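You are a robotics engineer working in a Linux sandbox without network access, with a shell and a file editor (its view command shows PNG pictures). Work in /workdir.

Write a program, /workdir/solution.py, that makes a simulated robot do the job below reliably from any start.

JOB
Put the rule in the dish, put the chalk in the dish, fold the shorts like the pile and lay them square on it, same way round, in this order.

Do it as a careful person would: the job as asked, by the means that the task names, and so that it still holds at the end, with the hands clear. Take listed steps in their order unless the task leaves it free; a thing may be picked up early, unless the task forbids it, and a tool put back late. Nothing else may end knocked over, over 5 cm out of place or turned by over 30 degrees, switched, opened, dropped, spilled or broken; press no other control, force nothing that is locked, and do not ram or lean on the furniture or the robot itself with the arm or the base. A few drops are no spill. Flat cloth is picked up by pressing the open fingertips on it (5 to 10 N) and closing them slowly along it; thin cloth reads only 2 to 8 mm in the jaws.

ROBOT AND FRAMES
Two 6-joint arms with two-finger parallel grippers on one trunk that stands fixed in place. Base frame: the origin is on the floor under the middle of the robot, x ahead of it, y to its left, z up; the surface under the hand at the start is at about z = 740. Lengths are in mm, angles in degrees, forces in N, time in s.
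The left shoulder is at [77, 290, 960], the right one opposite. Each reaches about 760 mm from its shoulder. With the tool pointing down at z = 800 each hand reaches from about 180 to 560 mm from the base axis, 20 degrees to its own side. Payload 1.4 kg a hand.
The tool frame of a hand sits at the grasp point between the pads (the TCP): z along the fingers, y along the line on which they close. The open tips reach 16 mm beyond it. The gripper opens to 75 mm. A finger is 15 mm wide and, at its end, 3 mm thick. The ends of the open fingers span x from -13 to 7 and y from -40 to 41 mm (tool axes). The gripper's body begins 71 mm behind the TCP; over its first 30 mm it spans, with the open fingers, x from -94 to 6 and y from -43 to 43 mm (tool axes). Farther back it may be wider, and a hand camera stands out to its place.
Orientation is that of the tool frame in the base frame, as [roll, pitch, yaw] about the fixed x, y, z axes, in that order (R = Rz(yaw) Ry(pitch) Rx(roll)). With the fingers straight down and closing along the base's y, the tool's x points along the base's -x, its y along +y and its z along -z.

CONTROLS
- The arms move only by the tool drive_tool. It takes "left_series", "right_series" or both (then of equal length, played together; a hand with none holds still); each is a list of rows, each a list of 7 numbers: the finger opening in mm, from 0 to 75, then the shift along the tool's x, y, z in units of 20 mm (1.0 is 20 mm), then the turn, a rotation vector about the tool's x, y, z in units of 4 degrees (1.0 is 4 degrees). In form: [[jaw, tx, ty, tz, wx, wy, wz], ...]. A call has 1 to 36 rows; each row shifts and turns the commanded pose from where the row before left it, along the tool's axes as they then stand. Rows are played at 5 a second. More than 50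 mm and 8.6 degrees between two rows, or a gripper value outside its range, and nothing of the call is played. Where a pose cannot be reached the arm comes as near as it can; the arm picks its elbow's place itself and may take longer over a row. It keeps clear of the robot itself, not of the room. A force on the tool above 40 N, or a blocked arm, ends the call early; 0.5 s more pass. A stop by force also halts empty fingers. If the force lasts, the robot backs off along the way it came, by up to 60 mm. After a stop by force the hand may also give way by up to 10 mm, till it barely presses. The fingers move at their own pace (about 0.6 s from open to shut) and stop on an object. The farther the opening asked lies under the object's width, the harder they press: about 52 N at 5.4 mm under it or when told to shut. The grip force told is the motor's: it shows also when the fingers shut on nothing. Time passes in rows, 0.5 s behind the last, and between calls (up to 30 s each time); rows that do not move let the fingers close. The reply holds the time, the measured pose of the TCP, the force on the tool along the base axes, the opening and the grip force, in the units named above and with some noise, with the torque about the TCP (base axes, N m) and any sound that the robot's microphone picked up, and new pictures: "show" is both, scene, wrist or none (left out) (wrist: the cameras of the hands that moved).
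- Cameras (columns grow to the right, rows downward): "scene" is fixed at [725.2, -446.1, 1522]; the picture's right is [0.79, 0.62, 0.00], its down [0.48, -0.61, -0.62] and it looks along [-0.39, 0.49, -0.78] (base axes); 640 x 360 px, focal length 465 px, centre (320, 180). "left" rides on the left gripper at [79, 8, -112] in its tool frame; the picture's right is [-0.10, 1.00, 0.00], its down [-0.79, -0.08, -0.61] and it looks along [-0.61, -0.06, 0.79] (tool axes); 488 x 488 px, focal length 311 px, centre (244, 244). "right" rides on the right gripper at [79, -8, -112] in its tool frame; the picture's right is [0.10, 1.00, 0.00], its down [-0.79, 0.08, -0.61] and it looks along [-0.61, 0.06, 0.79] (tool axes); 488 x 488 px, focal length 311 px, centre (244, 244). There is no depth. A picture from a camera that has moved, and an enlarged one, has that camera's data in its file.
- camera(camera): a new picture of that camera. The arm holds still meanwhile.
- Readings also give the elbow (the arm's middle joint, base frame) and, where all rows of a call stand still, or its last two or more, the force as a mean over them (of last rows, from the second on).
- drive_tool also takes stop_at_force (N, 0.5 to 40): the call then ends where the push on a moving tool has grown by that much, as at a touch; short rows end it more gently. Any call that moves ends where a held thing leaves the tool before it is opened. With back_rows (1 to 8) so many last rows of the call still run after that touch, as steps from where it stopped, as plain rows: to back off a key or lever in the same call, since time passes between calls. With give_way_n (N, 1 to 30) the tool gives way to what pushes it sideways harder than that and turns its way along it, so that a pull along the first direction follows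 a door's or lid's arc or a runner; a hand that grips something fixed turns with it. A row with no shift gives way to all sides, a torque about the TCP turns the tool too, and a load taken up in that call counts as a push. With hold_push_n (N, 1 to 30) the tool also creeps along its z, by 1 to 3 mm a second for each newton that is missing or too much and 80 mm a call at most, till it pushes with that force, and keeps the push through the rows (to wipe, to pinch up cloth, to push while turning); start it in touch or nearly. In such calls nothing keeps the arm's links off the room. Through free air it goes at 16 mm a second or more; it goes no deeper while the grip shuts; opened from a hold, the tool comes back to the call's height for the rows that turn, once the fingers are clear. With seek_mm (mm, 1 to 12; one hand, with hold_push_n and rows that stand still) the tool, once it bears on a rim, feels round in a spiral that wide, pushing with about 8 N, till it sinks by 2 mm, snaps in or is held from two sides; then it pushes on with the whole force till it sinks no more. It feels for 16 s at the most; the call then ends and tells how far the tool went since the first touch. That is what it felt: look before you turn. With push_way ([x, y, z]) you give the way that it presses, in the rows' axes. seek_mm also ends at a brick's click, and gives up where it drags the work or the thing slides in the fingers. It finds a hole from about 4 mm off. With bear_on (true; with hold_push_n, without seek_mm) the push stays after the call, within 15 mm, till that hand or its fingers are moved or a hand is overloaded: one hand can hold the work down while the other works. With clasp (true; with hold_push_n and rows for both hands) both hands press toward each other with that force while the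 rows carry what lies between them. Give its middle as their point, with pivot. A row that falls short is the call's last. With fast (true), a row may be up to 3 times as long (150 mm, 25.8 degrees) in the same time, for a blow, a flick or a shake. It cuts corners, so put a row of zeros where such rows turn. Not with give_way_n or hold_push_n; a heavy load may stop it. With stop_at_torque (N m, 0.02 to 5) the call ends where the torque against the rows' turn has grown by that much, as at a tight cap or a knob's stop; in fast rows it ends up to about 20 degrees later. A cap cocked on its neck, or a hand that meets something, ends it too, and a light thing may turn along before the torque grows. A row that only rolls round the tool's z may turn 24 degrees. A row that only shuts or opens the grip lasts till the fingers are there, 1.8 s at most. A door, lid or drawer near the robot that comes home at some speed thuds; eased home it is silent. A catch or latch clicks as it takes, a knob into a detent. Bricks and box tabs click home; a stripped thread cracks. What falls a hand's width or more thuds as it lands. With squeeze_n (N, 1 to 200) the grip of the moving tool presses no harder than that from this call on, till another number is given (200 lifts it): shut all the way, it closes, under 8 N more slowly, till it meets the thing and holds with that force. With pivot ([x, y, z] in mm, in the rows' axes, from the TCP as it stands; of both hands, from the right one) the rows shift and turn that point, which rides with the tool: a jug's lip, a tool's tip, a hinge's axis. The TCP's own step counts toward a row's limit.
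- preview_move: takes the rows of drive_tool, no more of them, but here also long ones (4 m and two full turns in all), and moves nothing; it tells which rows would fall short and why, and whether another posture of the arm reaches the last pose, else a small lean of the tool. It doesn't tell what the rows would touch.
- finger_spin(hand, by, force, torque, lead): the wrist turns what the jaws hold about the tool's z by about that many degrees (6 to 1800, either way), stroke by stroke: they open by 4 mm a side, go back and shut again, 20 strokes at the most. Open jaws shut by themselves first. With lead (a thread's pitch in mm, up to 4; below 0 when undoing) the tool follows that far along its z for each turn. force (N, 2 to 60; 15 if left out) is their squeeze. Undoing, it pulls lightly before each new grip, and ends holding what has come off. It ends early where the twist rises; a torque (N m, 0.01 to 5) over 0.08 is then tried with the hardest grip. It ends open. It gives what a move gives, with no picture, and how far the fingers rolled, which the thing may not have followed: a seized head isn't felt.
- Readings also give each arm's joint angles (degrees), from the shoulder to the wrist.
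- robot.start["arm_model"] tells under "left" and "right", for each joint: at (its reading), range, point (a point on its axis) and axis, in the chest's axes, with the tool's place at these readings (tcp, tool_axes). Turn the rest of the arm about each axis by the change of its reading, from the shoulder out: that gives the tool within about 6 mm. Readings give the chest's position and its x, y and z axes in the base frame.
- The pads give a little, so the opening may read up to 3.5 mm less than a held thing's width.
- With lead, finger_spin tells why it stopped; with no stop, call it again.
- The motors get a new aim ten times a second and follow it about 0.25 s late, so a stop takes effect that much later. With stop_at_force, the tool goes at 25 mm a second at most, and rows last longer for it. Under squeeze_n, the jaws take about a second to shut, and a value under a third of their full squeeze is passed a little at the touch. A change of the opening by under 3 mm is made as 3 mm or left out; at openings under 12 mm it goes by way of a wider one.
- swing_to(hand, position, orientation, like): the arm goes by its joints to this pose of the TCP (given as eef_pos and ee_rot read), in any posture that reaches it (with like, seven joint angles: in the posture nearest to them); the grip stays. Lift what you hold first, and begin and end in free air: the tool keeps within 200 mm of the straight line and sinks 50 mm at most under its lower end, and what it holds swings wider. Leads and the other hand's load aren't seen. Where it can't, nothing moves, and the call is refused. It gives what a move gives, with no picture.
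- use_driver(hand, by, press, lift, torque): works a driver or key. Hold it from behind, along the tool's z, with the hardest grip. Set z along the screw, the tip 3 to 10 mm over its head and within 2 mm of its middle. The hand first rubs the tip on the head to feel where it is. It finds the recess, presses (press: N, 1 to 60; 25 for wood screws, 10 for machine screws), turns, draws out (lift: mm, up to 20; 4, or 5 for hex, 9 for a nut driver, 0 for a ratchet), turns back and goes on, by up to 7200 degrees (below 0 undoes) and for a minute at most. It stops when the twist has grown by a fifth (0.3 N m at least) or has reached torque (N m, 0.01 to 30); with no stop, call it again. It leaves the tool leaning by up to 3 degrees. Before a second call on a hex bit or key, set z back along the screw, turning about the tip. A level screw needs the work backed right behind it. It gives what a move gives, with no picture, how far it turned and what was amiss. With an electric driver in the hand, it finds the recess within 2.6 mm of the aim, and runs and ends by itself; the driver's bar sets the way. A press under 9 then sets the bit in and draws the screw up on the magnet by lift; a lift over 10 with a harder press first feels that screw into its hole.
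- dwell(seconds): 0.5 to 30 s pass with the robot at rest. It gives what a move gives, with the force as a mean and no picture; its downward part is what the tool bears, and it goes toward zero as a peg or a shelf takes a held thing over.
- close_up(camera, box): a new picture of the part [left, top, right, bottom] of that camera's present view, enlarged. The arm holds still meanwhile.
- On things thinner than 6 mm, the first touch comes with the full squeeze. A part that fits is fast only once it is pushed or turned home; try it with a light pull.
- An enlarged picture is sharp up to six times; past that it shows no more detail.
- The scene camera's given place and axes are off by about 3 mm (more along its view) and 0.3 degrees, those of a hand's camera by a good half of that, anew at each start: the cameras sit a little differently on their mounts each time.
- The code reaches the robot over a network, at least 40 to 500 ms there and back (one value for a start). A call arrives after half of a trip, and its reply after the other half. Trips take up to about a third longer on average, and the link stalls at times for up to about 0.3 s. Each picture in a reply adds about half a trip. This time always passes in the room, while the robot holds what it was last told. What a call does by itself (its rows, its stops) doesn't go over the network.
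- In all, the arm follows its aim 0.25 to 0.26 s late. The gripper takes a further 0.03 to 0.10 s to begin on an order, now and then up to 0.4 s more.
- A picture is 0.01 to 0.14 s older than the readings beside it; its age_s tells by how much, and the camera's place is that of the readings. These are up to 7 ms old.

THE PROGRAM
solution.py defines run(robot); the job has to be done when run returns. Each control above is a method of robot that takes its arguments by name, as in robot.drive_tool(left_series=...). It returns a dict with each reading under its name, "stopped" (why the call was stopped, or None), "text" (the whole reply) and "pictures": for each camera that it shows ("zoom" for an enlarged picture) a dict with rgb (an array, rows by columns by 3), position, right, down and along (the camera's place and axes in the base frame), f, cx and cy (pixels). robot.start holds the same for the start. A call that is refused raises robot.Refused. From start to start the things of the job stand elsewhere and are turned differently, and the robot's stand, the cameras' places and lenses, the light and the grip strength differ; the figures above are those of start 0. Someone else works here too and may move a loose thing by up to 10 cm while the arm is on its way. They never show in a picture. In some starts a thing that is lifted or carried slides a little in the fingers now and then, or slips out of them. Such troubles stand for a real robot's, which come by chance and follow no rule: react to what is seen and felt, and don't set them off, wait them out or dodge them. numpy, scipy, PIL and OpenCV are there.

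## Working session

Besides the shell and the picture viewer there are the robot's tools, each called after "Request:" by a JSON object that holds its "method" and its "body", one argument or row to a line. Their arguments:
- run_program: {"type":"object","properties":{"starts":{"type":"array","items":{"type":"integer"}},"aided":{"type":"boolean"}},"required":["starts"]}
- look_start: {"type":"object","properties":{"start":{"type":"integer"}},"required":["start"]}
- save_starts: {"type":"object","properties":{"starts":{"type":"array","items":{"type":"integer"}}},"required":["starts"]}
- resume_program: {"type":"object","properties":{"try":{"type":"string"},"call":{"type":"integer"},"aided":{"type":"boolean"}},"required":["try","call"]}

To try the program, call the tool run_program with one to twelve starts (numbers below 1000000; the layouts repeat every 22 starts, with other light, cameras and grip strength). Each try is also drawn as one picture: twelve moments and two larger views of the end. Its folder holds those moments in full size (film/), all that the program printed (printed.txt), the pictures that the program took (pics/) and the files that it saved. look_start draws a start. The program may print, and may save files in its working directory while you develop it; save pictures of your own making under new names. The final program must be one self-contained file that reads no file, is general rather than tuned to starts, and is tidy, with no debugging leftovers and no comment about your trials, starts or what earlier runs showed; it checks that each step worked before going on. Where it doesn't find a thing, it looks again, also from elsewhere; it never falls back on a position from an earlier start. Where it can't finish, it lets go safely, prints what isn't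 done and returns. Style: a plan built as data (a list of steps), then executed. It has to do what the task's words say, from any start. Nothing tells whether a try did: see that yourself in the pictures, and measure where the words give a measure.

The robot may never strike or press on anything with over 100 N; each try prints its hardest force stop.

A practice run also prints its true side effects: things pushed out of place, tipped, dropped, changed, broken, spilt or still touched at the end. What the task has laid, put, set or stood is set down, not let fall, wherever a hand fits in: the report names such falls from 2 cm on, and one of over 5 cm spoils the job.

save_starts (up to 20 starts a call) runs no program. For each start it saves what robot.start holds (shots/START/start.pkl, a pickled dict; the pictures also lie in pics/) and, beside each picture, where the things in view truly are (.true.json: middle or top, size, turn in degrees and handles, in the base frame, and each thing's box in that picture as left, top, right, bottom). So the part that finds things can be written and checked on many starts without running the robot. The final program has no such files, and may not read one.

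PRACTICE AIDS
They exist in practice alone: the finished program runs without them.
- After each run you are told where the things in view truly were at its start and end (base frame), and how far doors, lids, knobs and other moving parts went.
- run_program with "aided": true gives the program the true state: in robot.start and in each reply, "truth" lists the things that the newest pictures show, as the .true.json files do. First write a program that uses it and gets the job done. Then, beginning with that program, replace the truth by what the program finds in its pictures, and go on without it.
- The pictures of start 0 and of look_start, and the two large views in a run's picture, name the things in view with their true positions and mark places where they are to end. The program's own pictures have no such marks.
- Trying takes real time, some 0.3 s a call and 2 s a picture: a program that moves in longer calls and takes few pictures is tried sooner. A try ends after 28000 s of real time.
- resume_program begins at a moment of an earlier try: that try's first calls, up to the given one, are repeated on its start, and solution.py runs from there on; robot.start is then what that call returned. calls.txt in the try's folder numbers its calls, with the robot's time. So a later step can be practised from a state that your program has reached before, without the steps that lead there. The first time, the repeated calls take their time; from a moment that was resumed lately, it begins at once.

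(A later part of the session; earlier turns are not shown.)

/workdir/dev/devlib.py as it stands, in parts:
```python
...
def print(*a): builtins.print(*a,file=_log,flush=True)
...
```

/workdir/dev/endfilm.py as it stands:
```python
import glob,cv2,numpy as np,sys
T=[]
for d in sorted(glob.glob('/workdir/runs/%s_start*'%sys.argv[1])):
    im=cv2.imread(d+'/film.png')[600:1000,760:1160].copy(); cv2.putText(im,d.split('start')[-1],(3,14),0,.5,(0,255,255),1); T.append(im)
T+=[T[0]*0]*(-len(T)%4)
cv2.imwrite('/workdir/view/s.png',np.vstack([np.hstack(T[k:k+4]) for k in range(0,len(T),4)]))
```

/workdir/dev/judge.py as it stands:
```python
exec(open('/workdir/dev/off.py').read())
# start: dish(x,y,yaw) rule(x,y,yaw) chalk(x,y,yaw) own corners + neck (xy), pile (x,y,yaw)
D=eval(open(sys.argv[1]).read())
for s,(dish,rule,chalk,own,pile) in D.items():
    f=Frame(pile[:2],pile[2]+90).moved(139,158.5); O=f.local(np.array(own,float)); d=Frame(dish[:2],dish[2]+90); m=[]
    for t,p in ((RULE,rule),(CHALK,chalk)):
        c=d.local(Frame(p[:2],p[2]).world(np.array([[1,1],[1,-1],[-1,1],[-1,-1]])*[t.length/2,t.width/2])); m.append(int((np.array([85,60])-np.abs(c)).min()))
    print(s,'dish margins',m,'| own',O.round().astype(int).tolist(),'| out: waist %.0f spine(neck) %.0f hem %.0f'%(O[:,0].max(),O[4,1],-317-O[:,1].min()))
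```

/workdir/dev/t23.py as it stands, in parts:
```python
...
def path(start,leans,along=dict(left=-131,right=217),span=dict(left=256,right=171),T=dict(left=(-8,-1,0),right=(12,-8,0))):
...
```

```bash
cd /workdir && cat > dev/j097.txt <<'EOF'
{573:((302,200,-68),(312,181,23),(296,228,-158),[[495,-882],[510,-905],[594,-783],[584,-793],[595,-600]],(454,-746,-94)),
574:((293,205,-95),(290,182,-5),(294,230,-4),[[548,-860],[560,-901],[617,-780],[605,-782],[595,-594]],(474,-754,-83)),
575:((281,158,-112),(275,135,157),(295,181,158),[[474,-927],[486,-962],[552,-838],[541,-849],[541,-659]],(414,-811,-84)),
576:((315,178,-119),(304,159,151),(332,199,-29),[[483,-932],[488,-949],[563,-835],[556,-837],[575,-649]],(429,-788,-95)),
577:((287,146,-92),(286,123,-2),(288,172,178),[[564,-918],[574,-952],[637,-832],[625,-838],[620,-647]],(495,-812,-82)),
578:((286,237,-90),(292,215,-179),(286,264,-180),[[495,-858],[509,-888],[580,-782],[576,-769],[588,-586]],(446,-730,-95)),
579:((242,111,-93),(253,88,-3),(276,136,-3),[[509,-981],[529,-981],[601,-841],[595,-857],[582,-664]],(457,-823,-87)),
580:((354,227,-69),(362,207,20),(341,248,21),[[523,-874],[534,-909],[603,-792],[583,-786],[593,-597]],(456,-749,-89)),
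581:((298,225,-97),(294,202,174),(299,249,173),[[565,-846],[587,-881],[646,-757],[641,-752],[613,-565]],(495,-744,-85)),
582:((304,177,-68),(315,158,22),(294,204,22),[[587,-876],[602,-919],[658,-789],[649,-796],[629,-606]],(517,-785,-81))}
EOF
python3 dev/judge.py dev/j097.txt; python3 dev/endfilm.py 097; cmp solution.py runs/097_start582/solution.py && cmp solution.py runs/096_start561/solution.py && echo same-file
python3 - <<'EOF'
import glob,cv2,numpy as np
T=[]
for d in sorted(glob.glob('/workdir/runs/09[67]_start*')):
    f=sorted(glob.glob(d+'/film/*.png'))[-1]
    im=cv2.resize(cv2.imread(f),(480,270),interpolation=cv2.INTER_AREA); cv2.putText(im,d.split('start')[-1],(3,14),0,.5,(0,255,255),1); T.append(im)
T+=[T[0]*0]*(-len(T)%4)
cv2.imwrite('/workdir/view/ends22.png',np.vstack([np.hstack(T[k:k+4]) for k in range(0,len(T),4)]))
EOF
```

```text
573 dish margins [20, 20] | own [[-89, -291], [-72, -313], [3, -186], [-6, -196], [-9, -3]] | out: waist 3 spine(neck) -3 hem -4
574 dish margins [21, 23] | own [[-78, -273], [-72, -315], [0, -202], [-12, -202], [1, -14]] | out: waist 1 spine(neck) -14 hem -2
575 dish margins [19, 22] | own [[-91, -280], [-83, -316], [-5, -200], [-17, -210], [3, -21]] | out: waist 3 spine(neck) -21 hem -1
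576 dish margins [22, 22] | own [[-73, -297], [-66, -314], [-1, -194], [-8, -196], [-6, -7]] | out: waist -1 spine(neck) -7 hem -3
577 dish margins [22, 22] | own [[-85, -273], [-80, -308], [-1, -198], [-14, -202], [8, -13]] | out: waist 8 spine(neck) -13 hem -9
578 dish margins [16, 22] | own [[-79, -282], [-62, -310], [-1, -199], [-6, -186], [-10, -3]] | out: waist -1 spine(neck) -3 hem -7
579 dish margins [10, 14] | own [[-95, -319], [-75, -320], [4, -184], [-3, -200], [-6, -6]] | out: waist 4 spine(neck) -6 hem 3
580 dish margins [22, 24] | own [[-74, -285], [-64, -320], [7, -204], [-13, -198], [1, -9]] | out: waist 7 spine(neck) -9 hem 3
581 dish margins [21, 25] | own [[-78, -266], [-59, -303], [10, -185], [6, -179], [-6, 10]] | out: waist 10 spine(neck) 10 hem -14
582 dish margins [19, 20] | own [[-84, -259], [-76, -304], [0, -185], [-10, -190], [0, 1]] | out: waist -0 spine(neck) 1 hem -13
same-file
```

View /workdir/view/s.png

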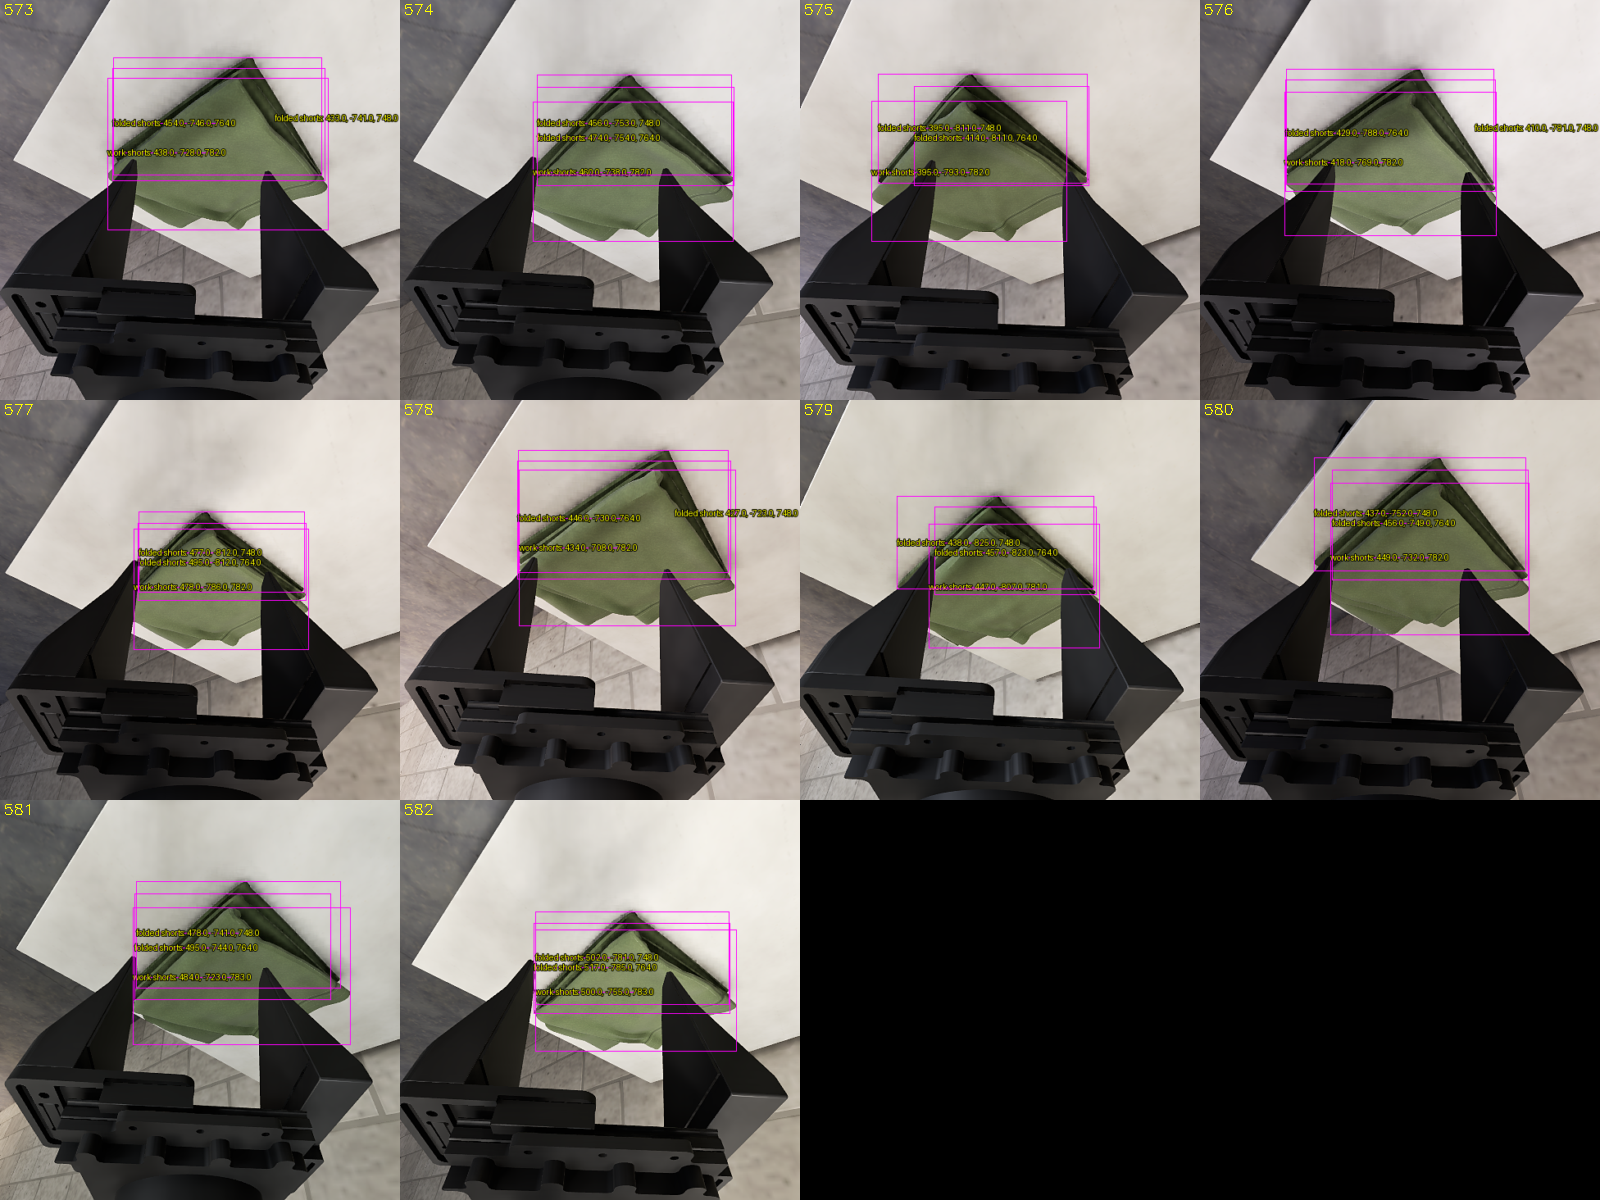

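View /workdir/view/ends22.png

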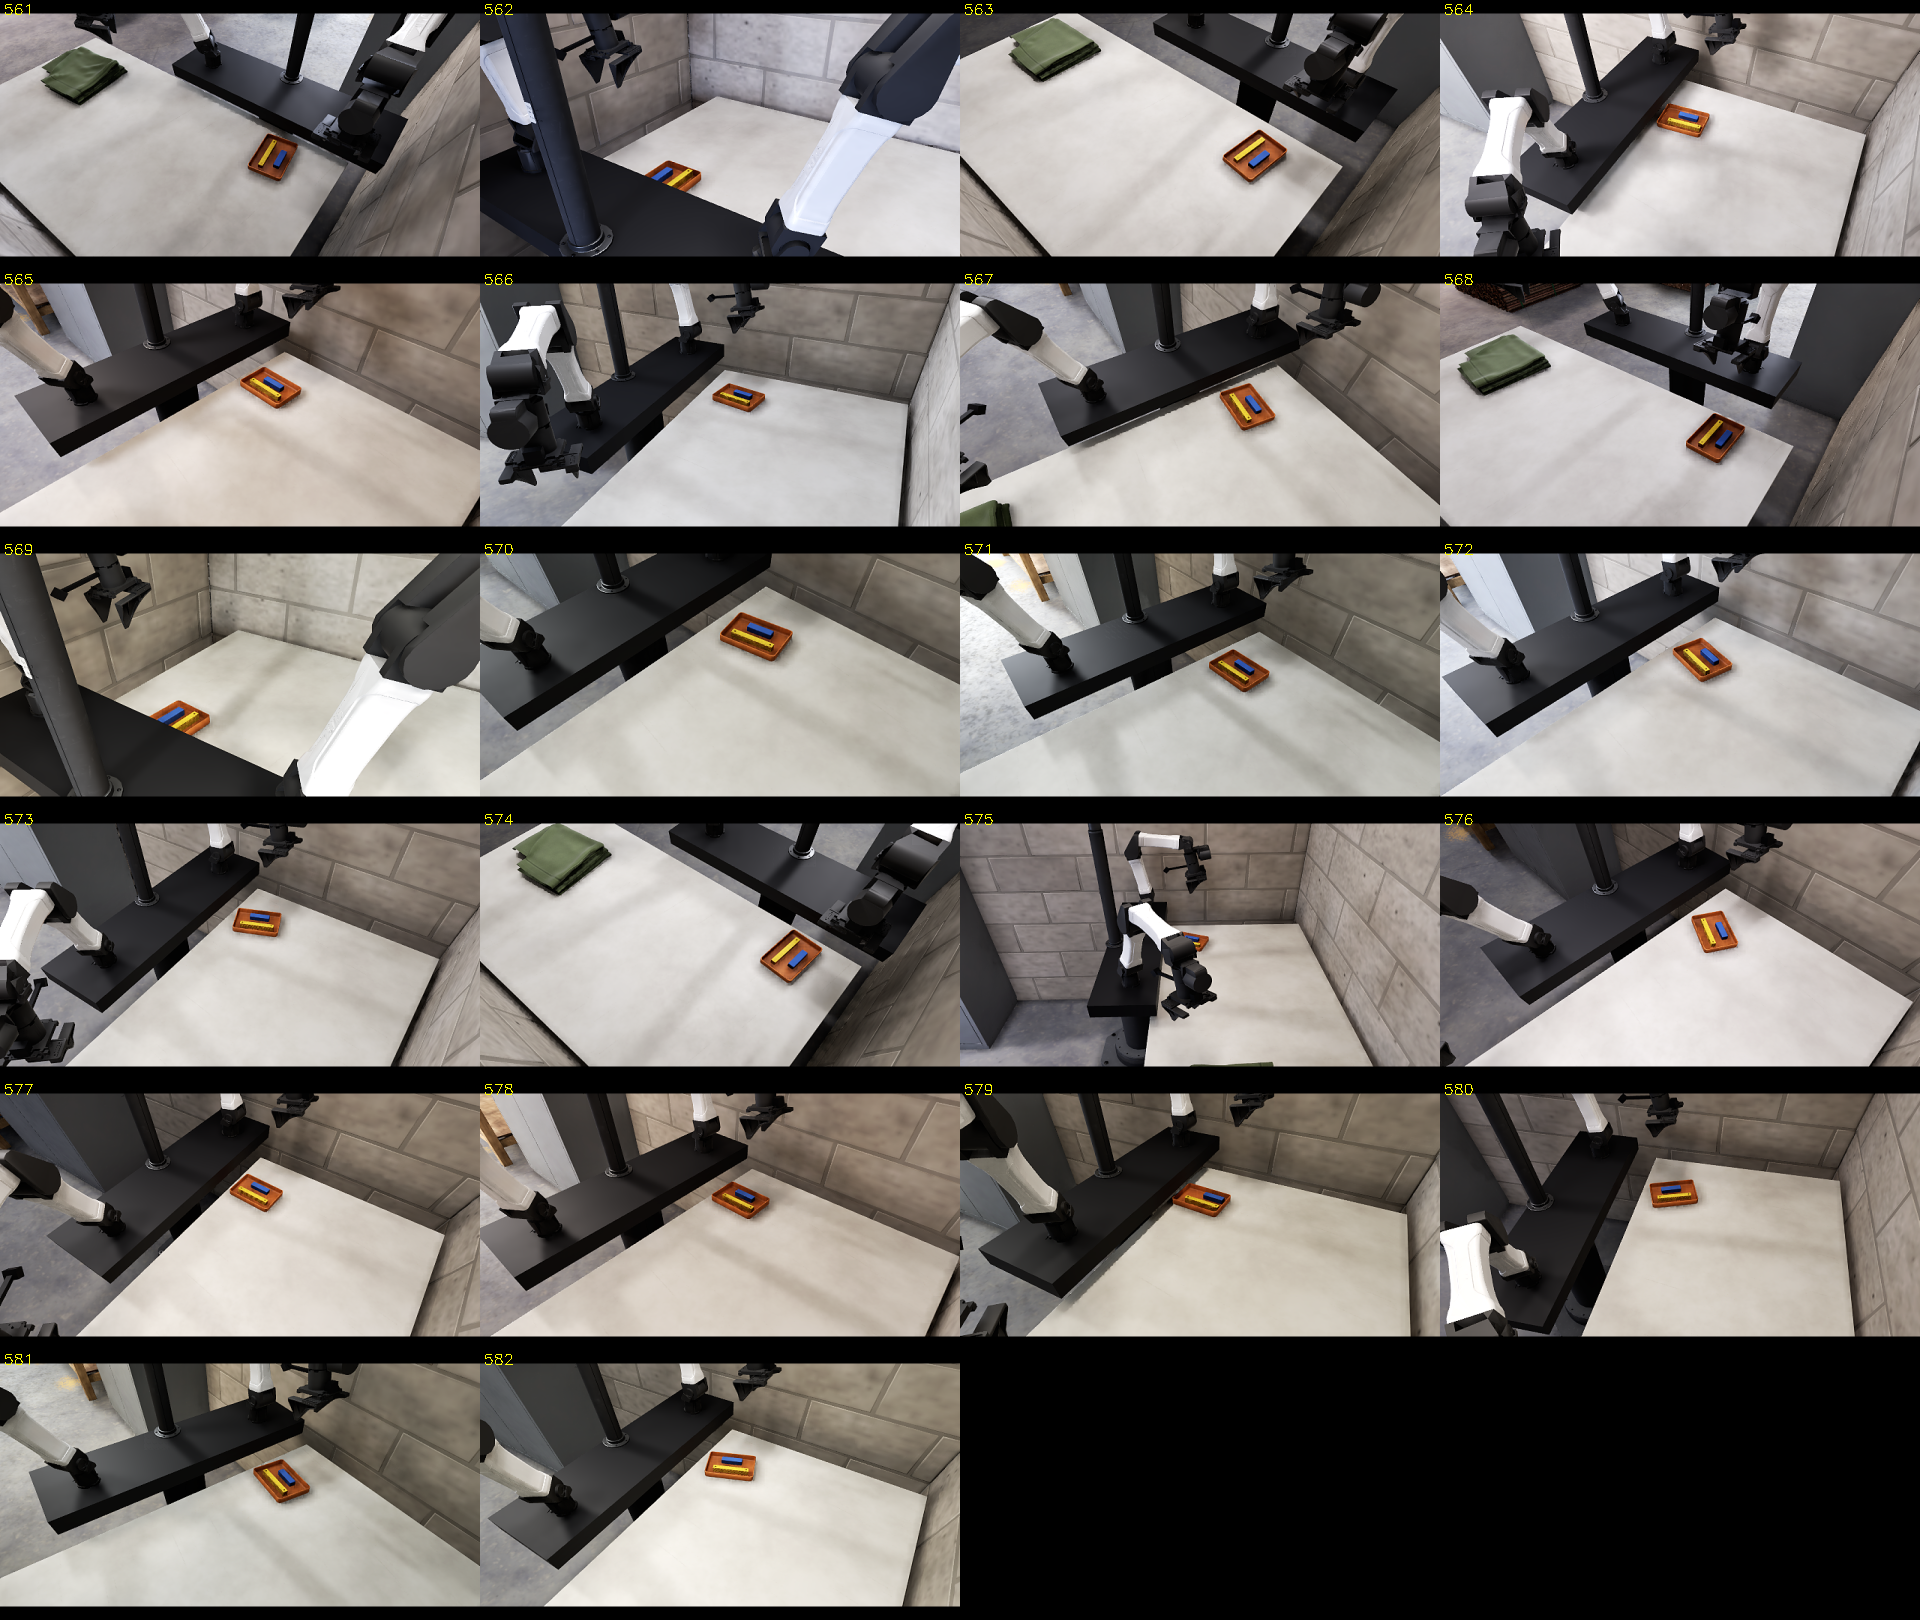

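```bash
cd /workdir && python3 - <<'EOF'
import glob,re
for d in sorted(glob.glob('runs/09[67]_start*')):
    L=[l.split() for l in open(d+'/calls.txt') if l.strip()]
    s=''.join('c' if l[3]=='camera' else 'd' for l in L)
    lifts=[m.start()+1 for m in re.finditer(r'(?<=ddd)cdc',s[:175])]
    print(d[-3:],s[50:185])
EOF
ls runs/096_start562/pics | sed -n 25,60p | tr '\n' ' '
```

```text
561 dcddcdddcdcdcdddddddcdcdcddcddddcdcdcddddddcddcdcddcdcddcdddddddcddddddddddcccddddddddddcdcddcdcddcdcdcdcdcdcdcdcdddddddddddddddddccddc
562 dcddcdddcdcdcddddddcdcdcddcdddcdcdcddddddcddcdcddcdcdddddddddddddcdcddcdcddcdddddddcddddddddcccddddddddddcdcddcdcddcdcdcdcdcdcdcdcddddd
563 cddcdddcdcdcdddddddcdcddcddddcdcdcddddddcddcddcddcdcddcdddddddcddddddddcccddddddddddcdcddcdcddcdcdcdcdcdcdcdcdddddddddddddddddccddccddc
564 dcddcdddcdcdcddddddcdcdcddcdddcdcdcdddddddcddcdcddcdcdddddddddddddcdcddcdcddcdddddddcdddddddddcccddddddddddcdcddcdcddcdcdcdcdcdcdcdcddd
565 dcddcdddcdcdcdddddddcdcddcdddcdcddddcddcdddcdcdcdddddddcddcdcddcdcddcdddddddcdddddddddcccdddddddddddcdcddcdcddcdcdcdcdcdcdcdcdddddddddd
566 ddcdddcdcdcddddddcdcddcdddcdcdcdddddddcddcdcddcdcddcdddddddcddddddddcccdddddddddddcdcddcdcddcdcdcdcdcdcdcdcdddddddddddddddddccddccddccd
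567 ddcdddcdcdcddddddcdcdcddcdddcdcdcddddddcddcdcddcdcddcdddddddcddddddddcccddddddddddcdcddcdcddcdcdcdcdcdcdcdcdddddddddddddddddccddccddccd
568 ddcddddcdcdcddddddcdcddcdddcdcdcddddddcddcdcddcdcdddddddddddddcdcddcdcddcddddddddcddddddddddcccdddddddddddcdcddcdcddcdcdcdcdcdcdcdcdddd
569 dcddcdddcdcdcddddddcdcdcddcdddcdcdcddddddcddcdcddcdcddcddddddddcddddddddcccddddddddddcdcddcdcddcdcdcdcdcdcdcdcdddddddddddddddddccddccdd
570 ddcdddcdcdcddddddcdcddcdddcdcdcddddddcddcdcddcdcddcdddddddcddddddddcccdddddddddddcdcddcdcddcdcdcdcdcdcdcdcdddddddddddddddddccddccddccdd
571 ddcdddcdcdcddddddcdcddcdddcddddcddcddcdddcdcdcddcccddcddddddcddcdcddcdcddcdddddddcdddddddddcccddddddddddcdcddcdcddcdcdcdcdcdcdcdcdddddd
572 dcddcdddcdcddcdddcdcdcddddddcdcdcddcdddcdcdcddddddcddcdcddcdcdddddddddddddcdcddcdcddcddddddddcddddddddddcccdddddddddcdcddcdcddcdcdcdcdc
573 ddcdddcdcdcddddddcdcdcddcdddcdcdcddddddcddcdcddcdcddcddddddddcdddddddddcccddddddddddcdcddcdcddcdcdcdcdcdcdcdcddddddddddddddddddccddccdd
574 dcddcdddcdcdcdddddddcdcdcddcdddcdcdcddddddcddcdcddcdcddcdddddddcddddddddcccddddddddddcdcddcdcddcdcdcdcdcdcdcdcddddddddddddddddddccddccd
575 ddcdddcdcdcddddddcdcdcddcdddcdcdcddddddcddcdcddcdcddcdddddddcdddddddddcccddddddddddcdcddcdcddcdcdcdcdcdcdcdcdddddddddddddddddccddccddcc
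576 ddcdddcdcdcddddddcdcddcdddcdcdcddddddcddcdcddcdcddddddddddddcdcddcdcddcdddddddcdddddddddcccddddddddddcdcddcdcddcdcdcdcdcdcdcdcddddddddd
577 dcddcddcdddcdcdcddddddcdcdcddcdddcdcdcddddddcddcdcddcdcddcdddddddcddddddddcccddddddddddcdcddcdcddcdcdcdcdcdcdcdcdddddddddddddddddccddcc
578 dcddcdddcdcdcddddddcdcdcddcdddddcdcdcddddddcddcdcddcdcddcddddddddcdddddddddcccdddddddddddcdcddcdcddcdcdcdcdcdcdcdcddddddddddddddddddccd
579 ddcdddcdcdcddddddcdcdcddcdddcdcdcddddddcddcdcddcdcdddddddddddddcdcddcdcddcdddddddcddddddddcccdddddddddcdcddcdcddcdcdcdcdcdcdcdcdddddddd
580 ddcdddcdcdcddddddcdcdcddcdddcdcdcddddddcddcdcddcdcddcdddddddcddddddddddcccdddddddddddcdcddcdcddcdcdcdcdcdcdcdcddddddddddddddddddccddccd
581 dcddcdddcdcdcdddddddcdcdcddcdddcdcdcdddddddcddcdcddcdcddcdddddddcdddddddddddcccddddddddddcdcddcdcddcdcdcdcdcdcdcdcddddddddddddddddddccd
582 ddcdddcddcdddcdcdcdddddddcdcdcddcdddcdcdcddddddcddcdcddcdcddcdddddddcddddddddcccddddddddddcdcddcdcddcdcdcdcdcdcdcdcdddddddddddddddddccd
021_left.json 021_left.png 023_left.json 023_left.png 027_right.json 027_right.png 030_right.json 030_right.png 032_right.json 032_right.png 035_right.json 035_right.png 037_right.json 037_right.png 039_right.json 039_right.png 042_right.json 042_right.png 044_right.json 044_right.png 048_left.json 048_left.png 051_left.json 051_left.png 055_right.json 055_right.png 057_right.json 057_right.png 061_left.json 061_left.png 064_left.json 064_left.png 068_left.json 068_left.png 073_left.json 073_left.png 
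```

```bash
cd /workdir && python3 - <<'EOF'
import glob,cv2,numpy as np,os
rows=[]
for run,lo,hi in (('096_start565',74,102),('096_start571',70,104),('096_start572',50,76),('097_start582',49,74)):
    d='runs/'+run
    L=[l.split() for l in open(d+'/calls.txt') if l.strip()]
    print(run,[(int(l[0]),l[1],l[3][0]) for l in L if lo<=int(l[0])<=hi])
    P=sorted(glob.glob(d+'/pics/*_left.png'))
    print([os.path.basename(p)[:3] for p in P])
    T=[]
    for p in P:
        n=int(os.path.basename(p)[:3])
        if lo<=n<=hi:
            im=cv2.resize(cv2.imread(p),(300,300),interpolation=cv2.INTER_AREA); cv2.putText(im,run[-3:]+' #%d'%n,(3,14),0,.5,(0,0,255),2); T.append(im)
    T=T[:6]; T+=[np.zeros((300,300,3),np.uint8)]*(6-len(T)); rows.append(np.hstack(T))
cv2.imwrite('view/repick.png',np.vstack(rows))
EOF
```

```text
096_start565 [(74, '165.0', 'd'), (75, '167.0', 'd'), (76, '167.4', 'c'), (77, '169.4', 'd'), (78, '171.4', 'd'), (79, '174.9', 'd'), (80, '175.3', 'c'), (81, '177.1', 'd'), (82, '177.6', 'c'), (83, '180.1', 'd'), (84, '182.1', 'd'), (85, '184.0', 'd'), (86, '186.8', 'd'), (87, '187.2', 'c'), (88, '190.1', 'd'), (89, '192.0', 'd'), (90, '192.4', 'c'), (91, '194.4', 'd'), (92, '196.3', 'd'), (93, '199.8', 'd'), (94, '200.2', 'c'), (95, '201.9', 'd'), (96, '202.3', 'c'), (97, '206.2', 'd'), (98, '206.6', 'c'), (99, '209.0', 'd'), (100, '211.7', 'd'), (101, '214.4', 'd'), (102, '217.2', 'd')]
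['000', '003', '006', '009', '012', '014', '017', '019', '022', '024', '051', '054', '064', '067', '071', '076', '078', '081', '091', '093', '096', '101', '103', '109', '113', '117', '120', '122', '132', '135', '138', '147', '168', '189', '191', '229', '233', '237', '241', '245', '249', '253', '257', '261', '265', '284']
096_start571 [(70, '127.4', 'c'), (71, '130.3', 'd'), (72, '132.0', 'd'), (73, '132.2', 'c'), (74, '133.8', 'd'), (75, '135.5', 'd'), (76, '139.0', 'd'), (77, '139.1', 'c'), (78, '141.4', 'd'), (79, '143.1', 'd'), (80, '145.9', 'd'), (81, '148.7', 'd'), (82, '148.9', 'c'), (83, '151.8', 'd'), (84, '153.5', 'd'), (85, '153.7', 'c'), (86, '155.3', 'd'), (87, '157.0', 'd'), (88, '157.1', 'c'), (89, '158.7', 'd'), (90, '160.4', 'd'), (91, '163.7', 'd'), (92, '163.9', 'c'), (93, '165.3', 'd'), (94, '165.4', 'c'), (95, '169.5', 'd'), (96, '169.7', 'c'), (97, '173.3', 'd'), (98, '179.7', 'd'), (99, '179.8', 'c'), (100, '180.1', 'c'), (101, '180.4', 'c'), (102, '186.8', 'd'), (103, '190.6', 'd'), (104, '190.8', 'c')]
['000', '003', '006', '009', '011', '014', '016', '019', '021', '023', '049', '052', '063', '066', '071', '074', '076', '085', '087', '091', '096', '102', '105', '109', '113', '116', '118', '124', '128', '136', '139', '141', '151', '172', '192', '194', '232', '236', '240', '244', '248', '252', '256', '260', '264', '283']
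096_start572 [(50, '87.8', 'c'), (51, '91.3', 'd'), (52, '91.4', 'c'), (53, '97.2', 'd'), (54, '98.8', 'd'), (55, '98.9', 'c'), (56, '100.4', 'd'), (57, '102.0', 'd'), (58, '104.6', 'd'), (59, '104.7', 'c'), (60, '107.0', 'd'), (61, '107.1', 'c'), (62, '108.7', 'd'), (63, '110.3', 'd'), (64, '110.4', 'c'), (65, '111.9', 'd'), (66, '113.4', 'd'), (67, '116.6', 'd'), (68, '116.7', 'c'), (69, '118.0', 'd'), (70, '118.0', 'c'), (71, '121.5', 'd'), (72, '121.6', 'c'), (73, '123.5', 'd'), (74, '125.9', 'd'), (75, '128.3', 'd'), (76, '131.1', 'd')]
['000', '003', '006', '009', '011', '014', '016', '019', '021', '023', '048', '051', '061', '064', '068', '073', '075', '079', '084', '086', '088', '097', '099', '102', '105', '110', '112', '115', '123', '127', '129', '152', '154', '164', '186', '204', '207', '246', '250', '254', '258', '262', '266', '270', '274', '278', '297']
097_start582 [(49, '92.3', 'd'), (50, '92.5', 'c'), (51, '96.2', 'd'), (52, '97.9', 'd'), (53, '98.1', 'c'), (54, '99.7', 'd'), (55, '101.4', 'd'), (56, '103.7', 'd'), (57, '103.9', 'c'), (58, '106.9', 'd'), (59, '108.6', 'd'), (60, '108.8', 'c'), (61, '110.4', 'd'), (62, '112.0', 'd'), (63, '115.3', 'd'), (64, '115.5', 'c'), (65, '116.8', 'd'), (66, '117.0', 'c'), (67, '121.5', 'd'), (68, '121.6', 'c'), (69, '123.6', 'd'), (70, '126.1', 'd'), (71, '128.6', 'd'), (72, '131.0', 'd'), (73, '133.5', 'd'), (74, '135.2', 'd')]
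['000', '003', '006', '009', '011', '014', '016', '019', '021', '023', '049', '052', '063', '067', '072', '076', '081', '083', '086', '096', '098', '100', '104', '109', '111', '113', '122', '125', '128', '137', '157', '177', '179', '218', '222', '226', '230', '234', '238', '242', '246', '250', '254', '273']
```

View /workdir/view/repick.png

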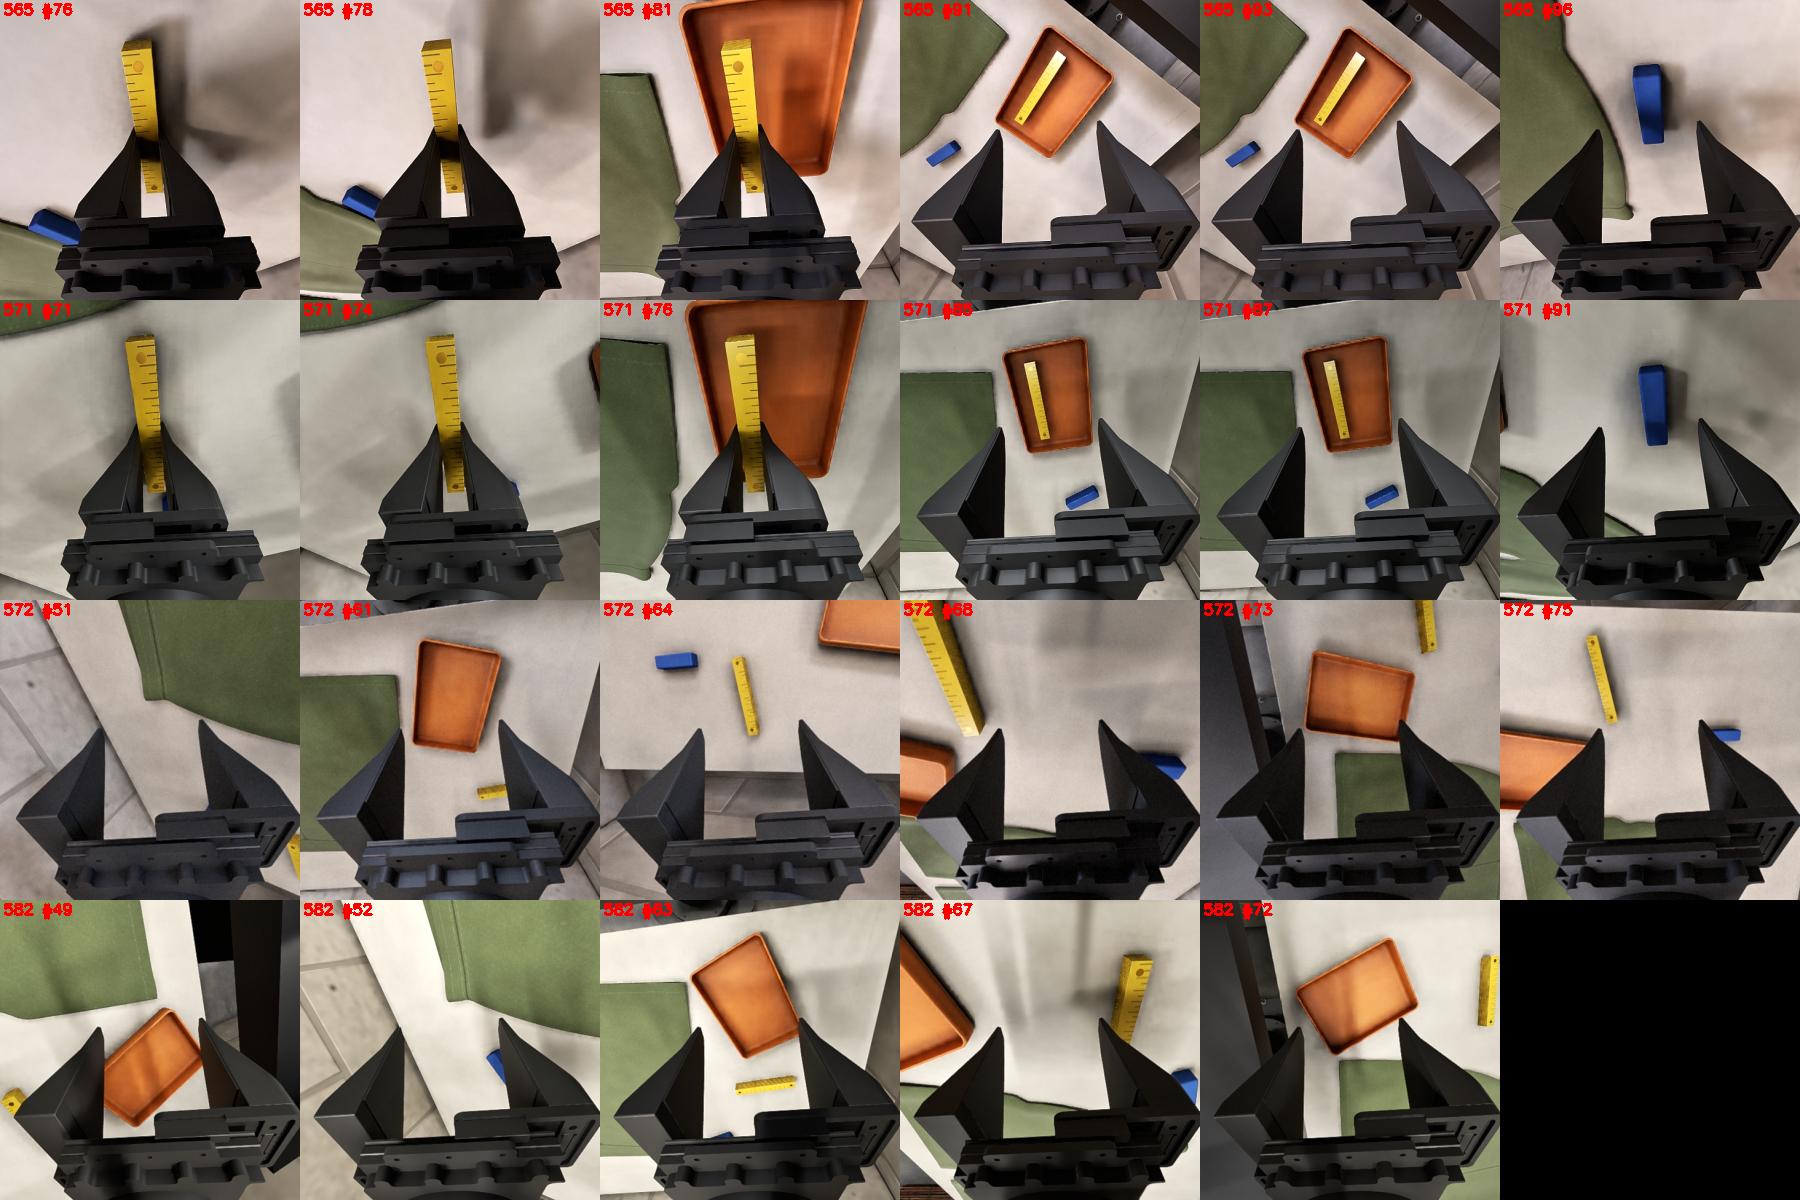

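```bash
cd /workdir && python3 - <<'EOF'
import glob,cv2,numpy as np,os
rows=[]
for run,lo,hi in (('096_start565',96,135),('096_start571',91,136)):
    T=[]
    for p in sorted(glob.glob('runs/'+run+'/pics/*_left.png')):
        n=int(os.path.basename(p)[:3])
        if lo<=n<=hi:
            im=cv2.resize(cv2.imread(p),(360,360),interpolation=cv2.INTER_AREA); cv2.putText(im,run[-3:]+' #%d'%n,(3,14),0,.5,(0,0,255),2); T.append(im)
    T=T[:10]; T+=[np.zeros((360,360,3),np.uint8)]*(10-len(T)); rows+=[np.hstack(T[:5]),np.hstack(T[5:])]
cv2.imwrite('view/repick2.png',np.vstack(rows))
EOF
```

```text
(no output)
```

View /workdir/view/repick2.png

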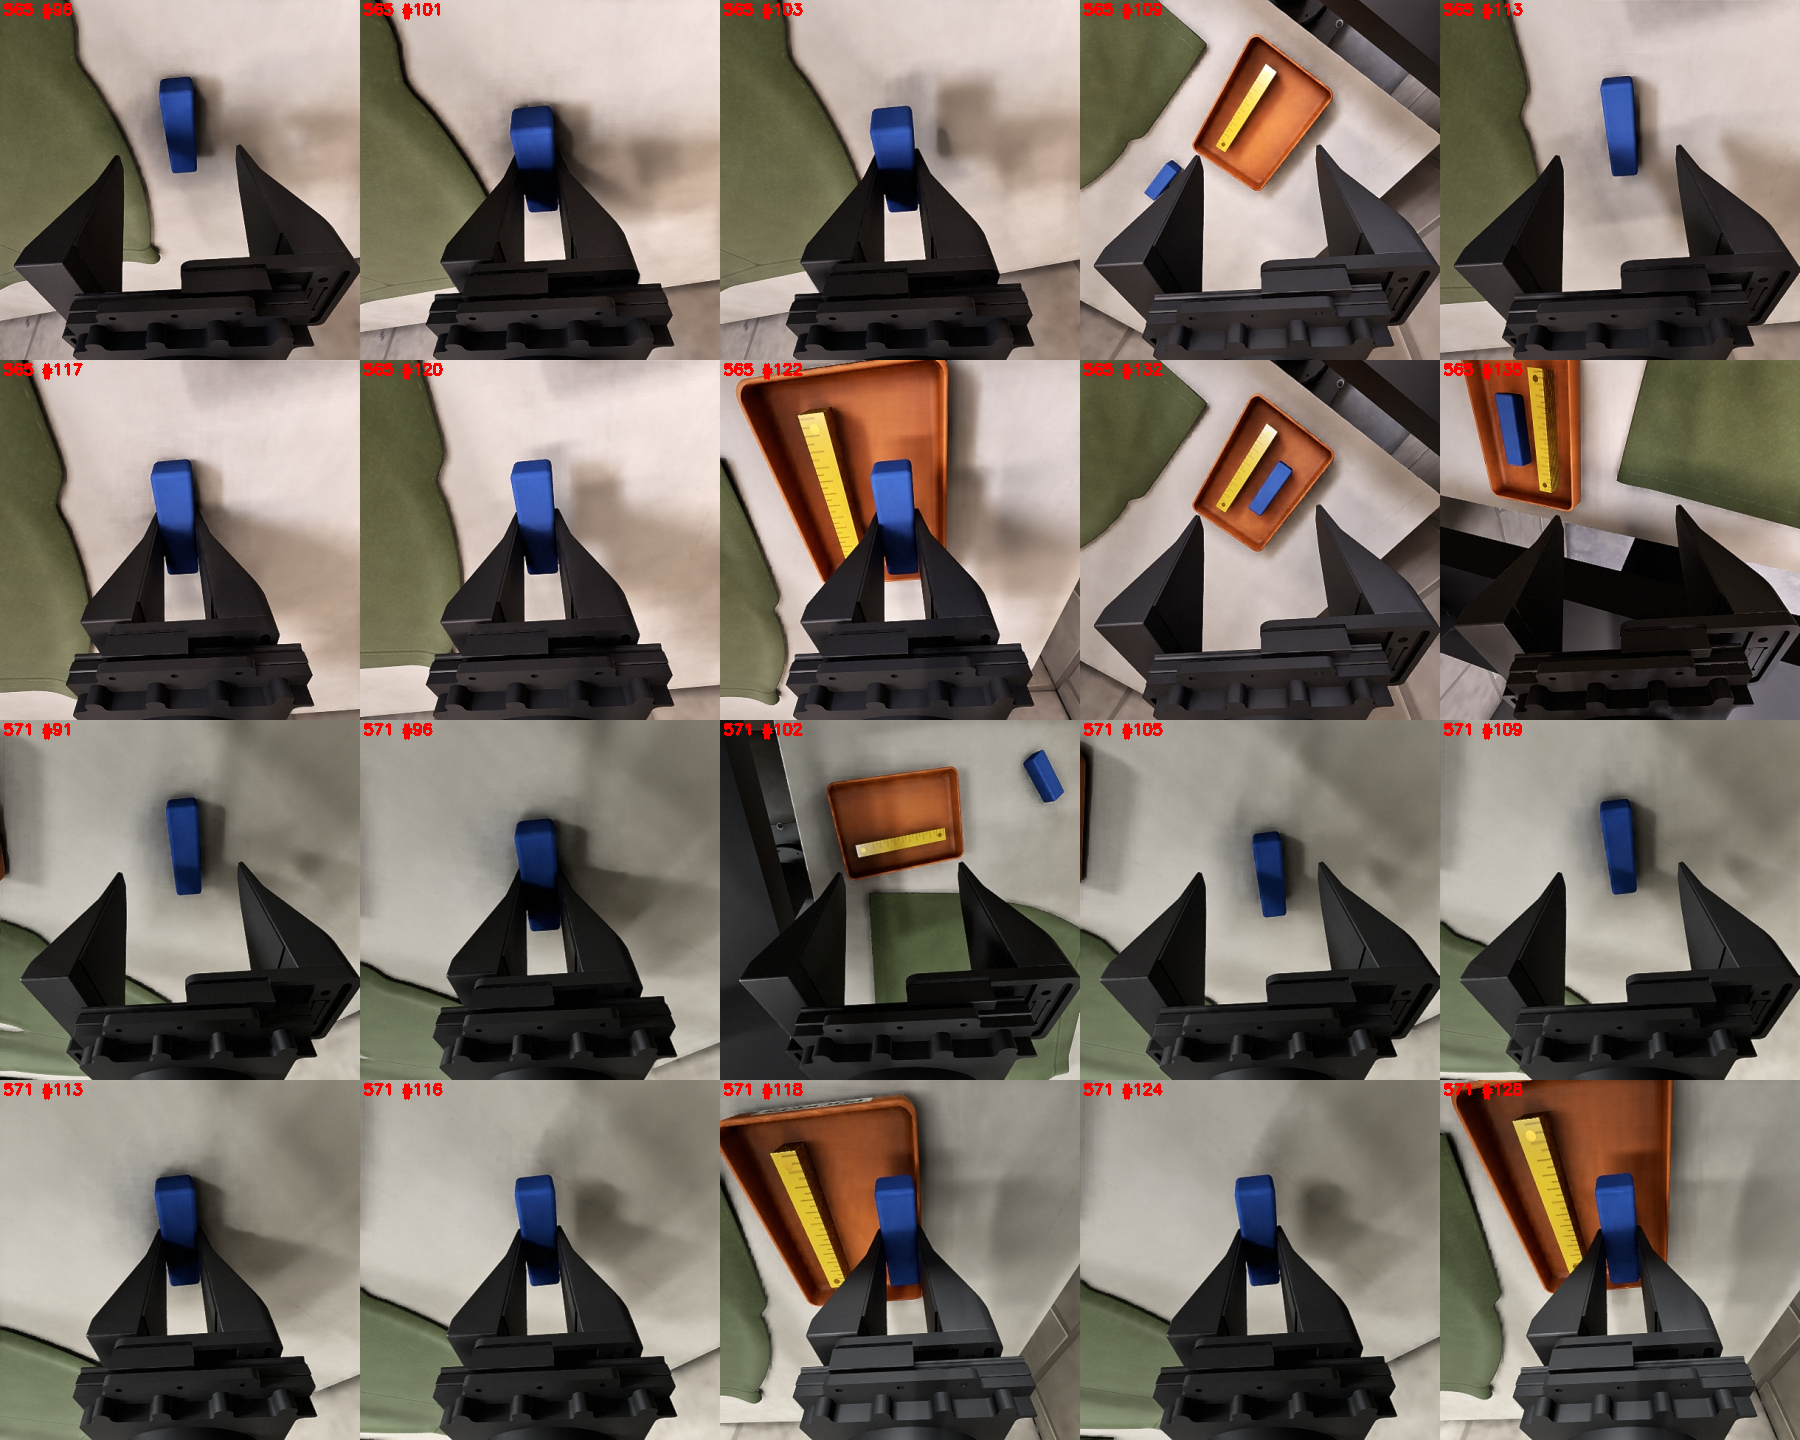

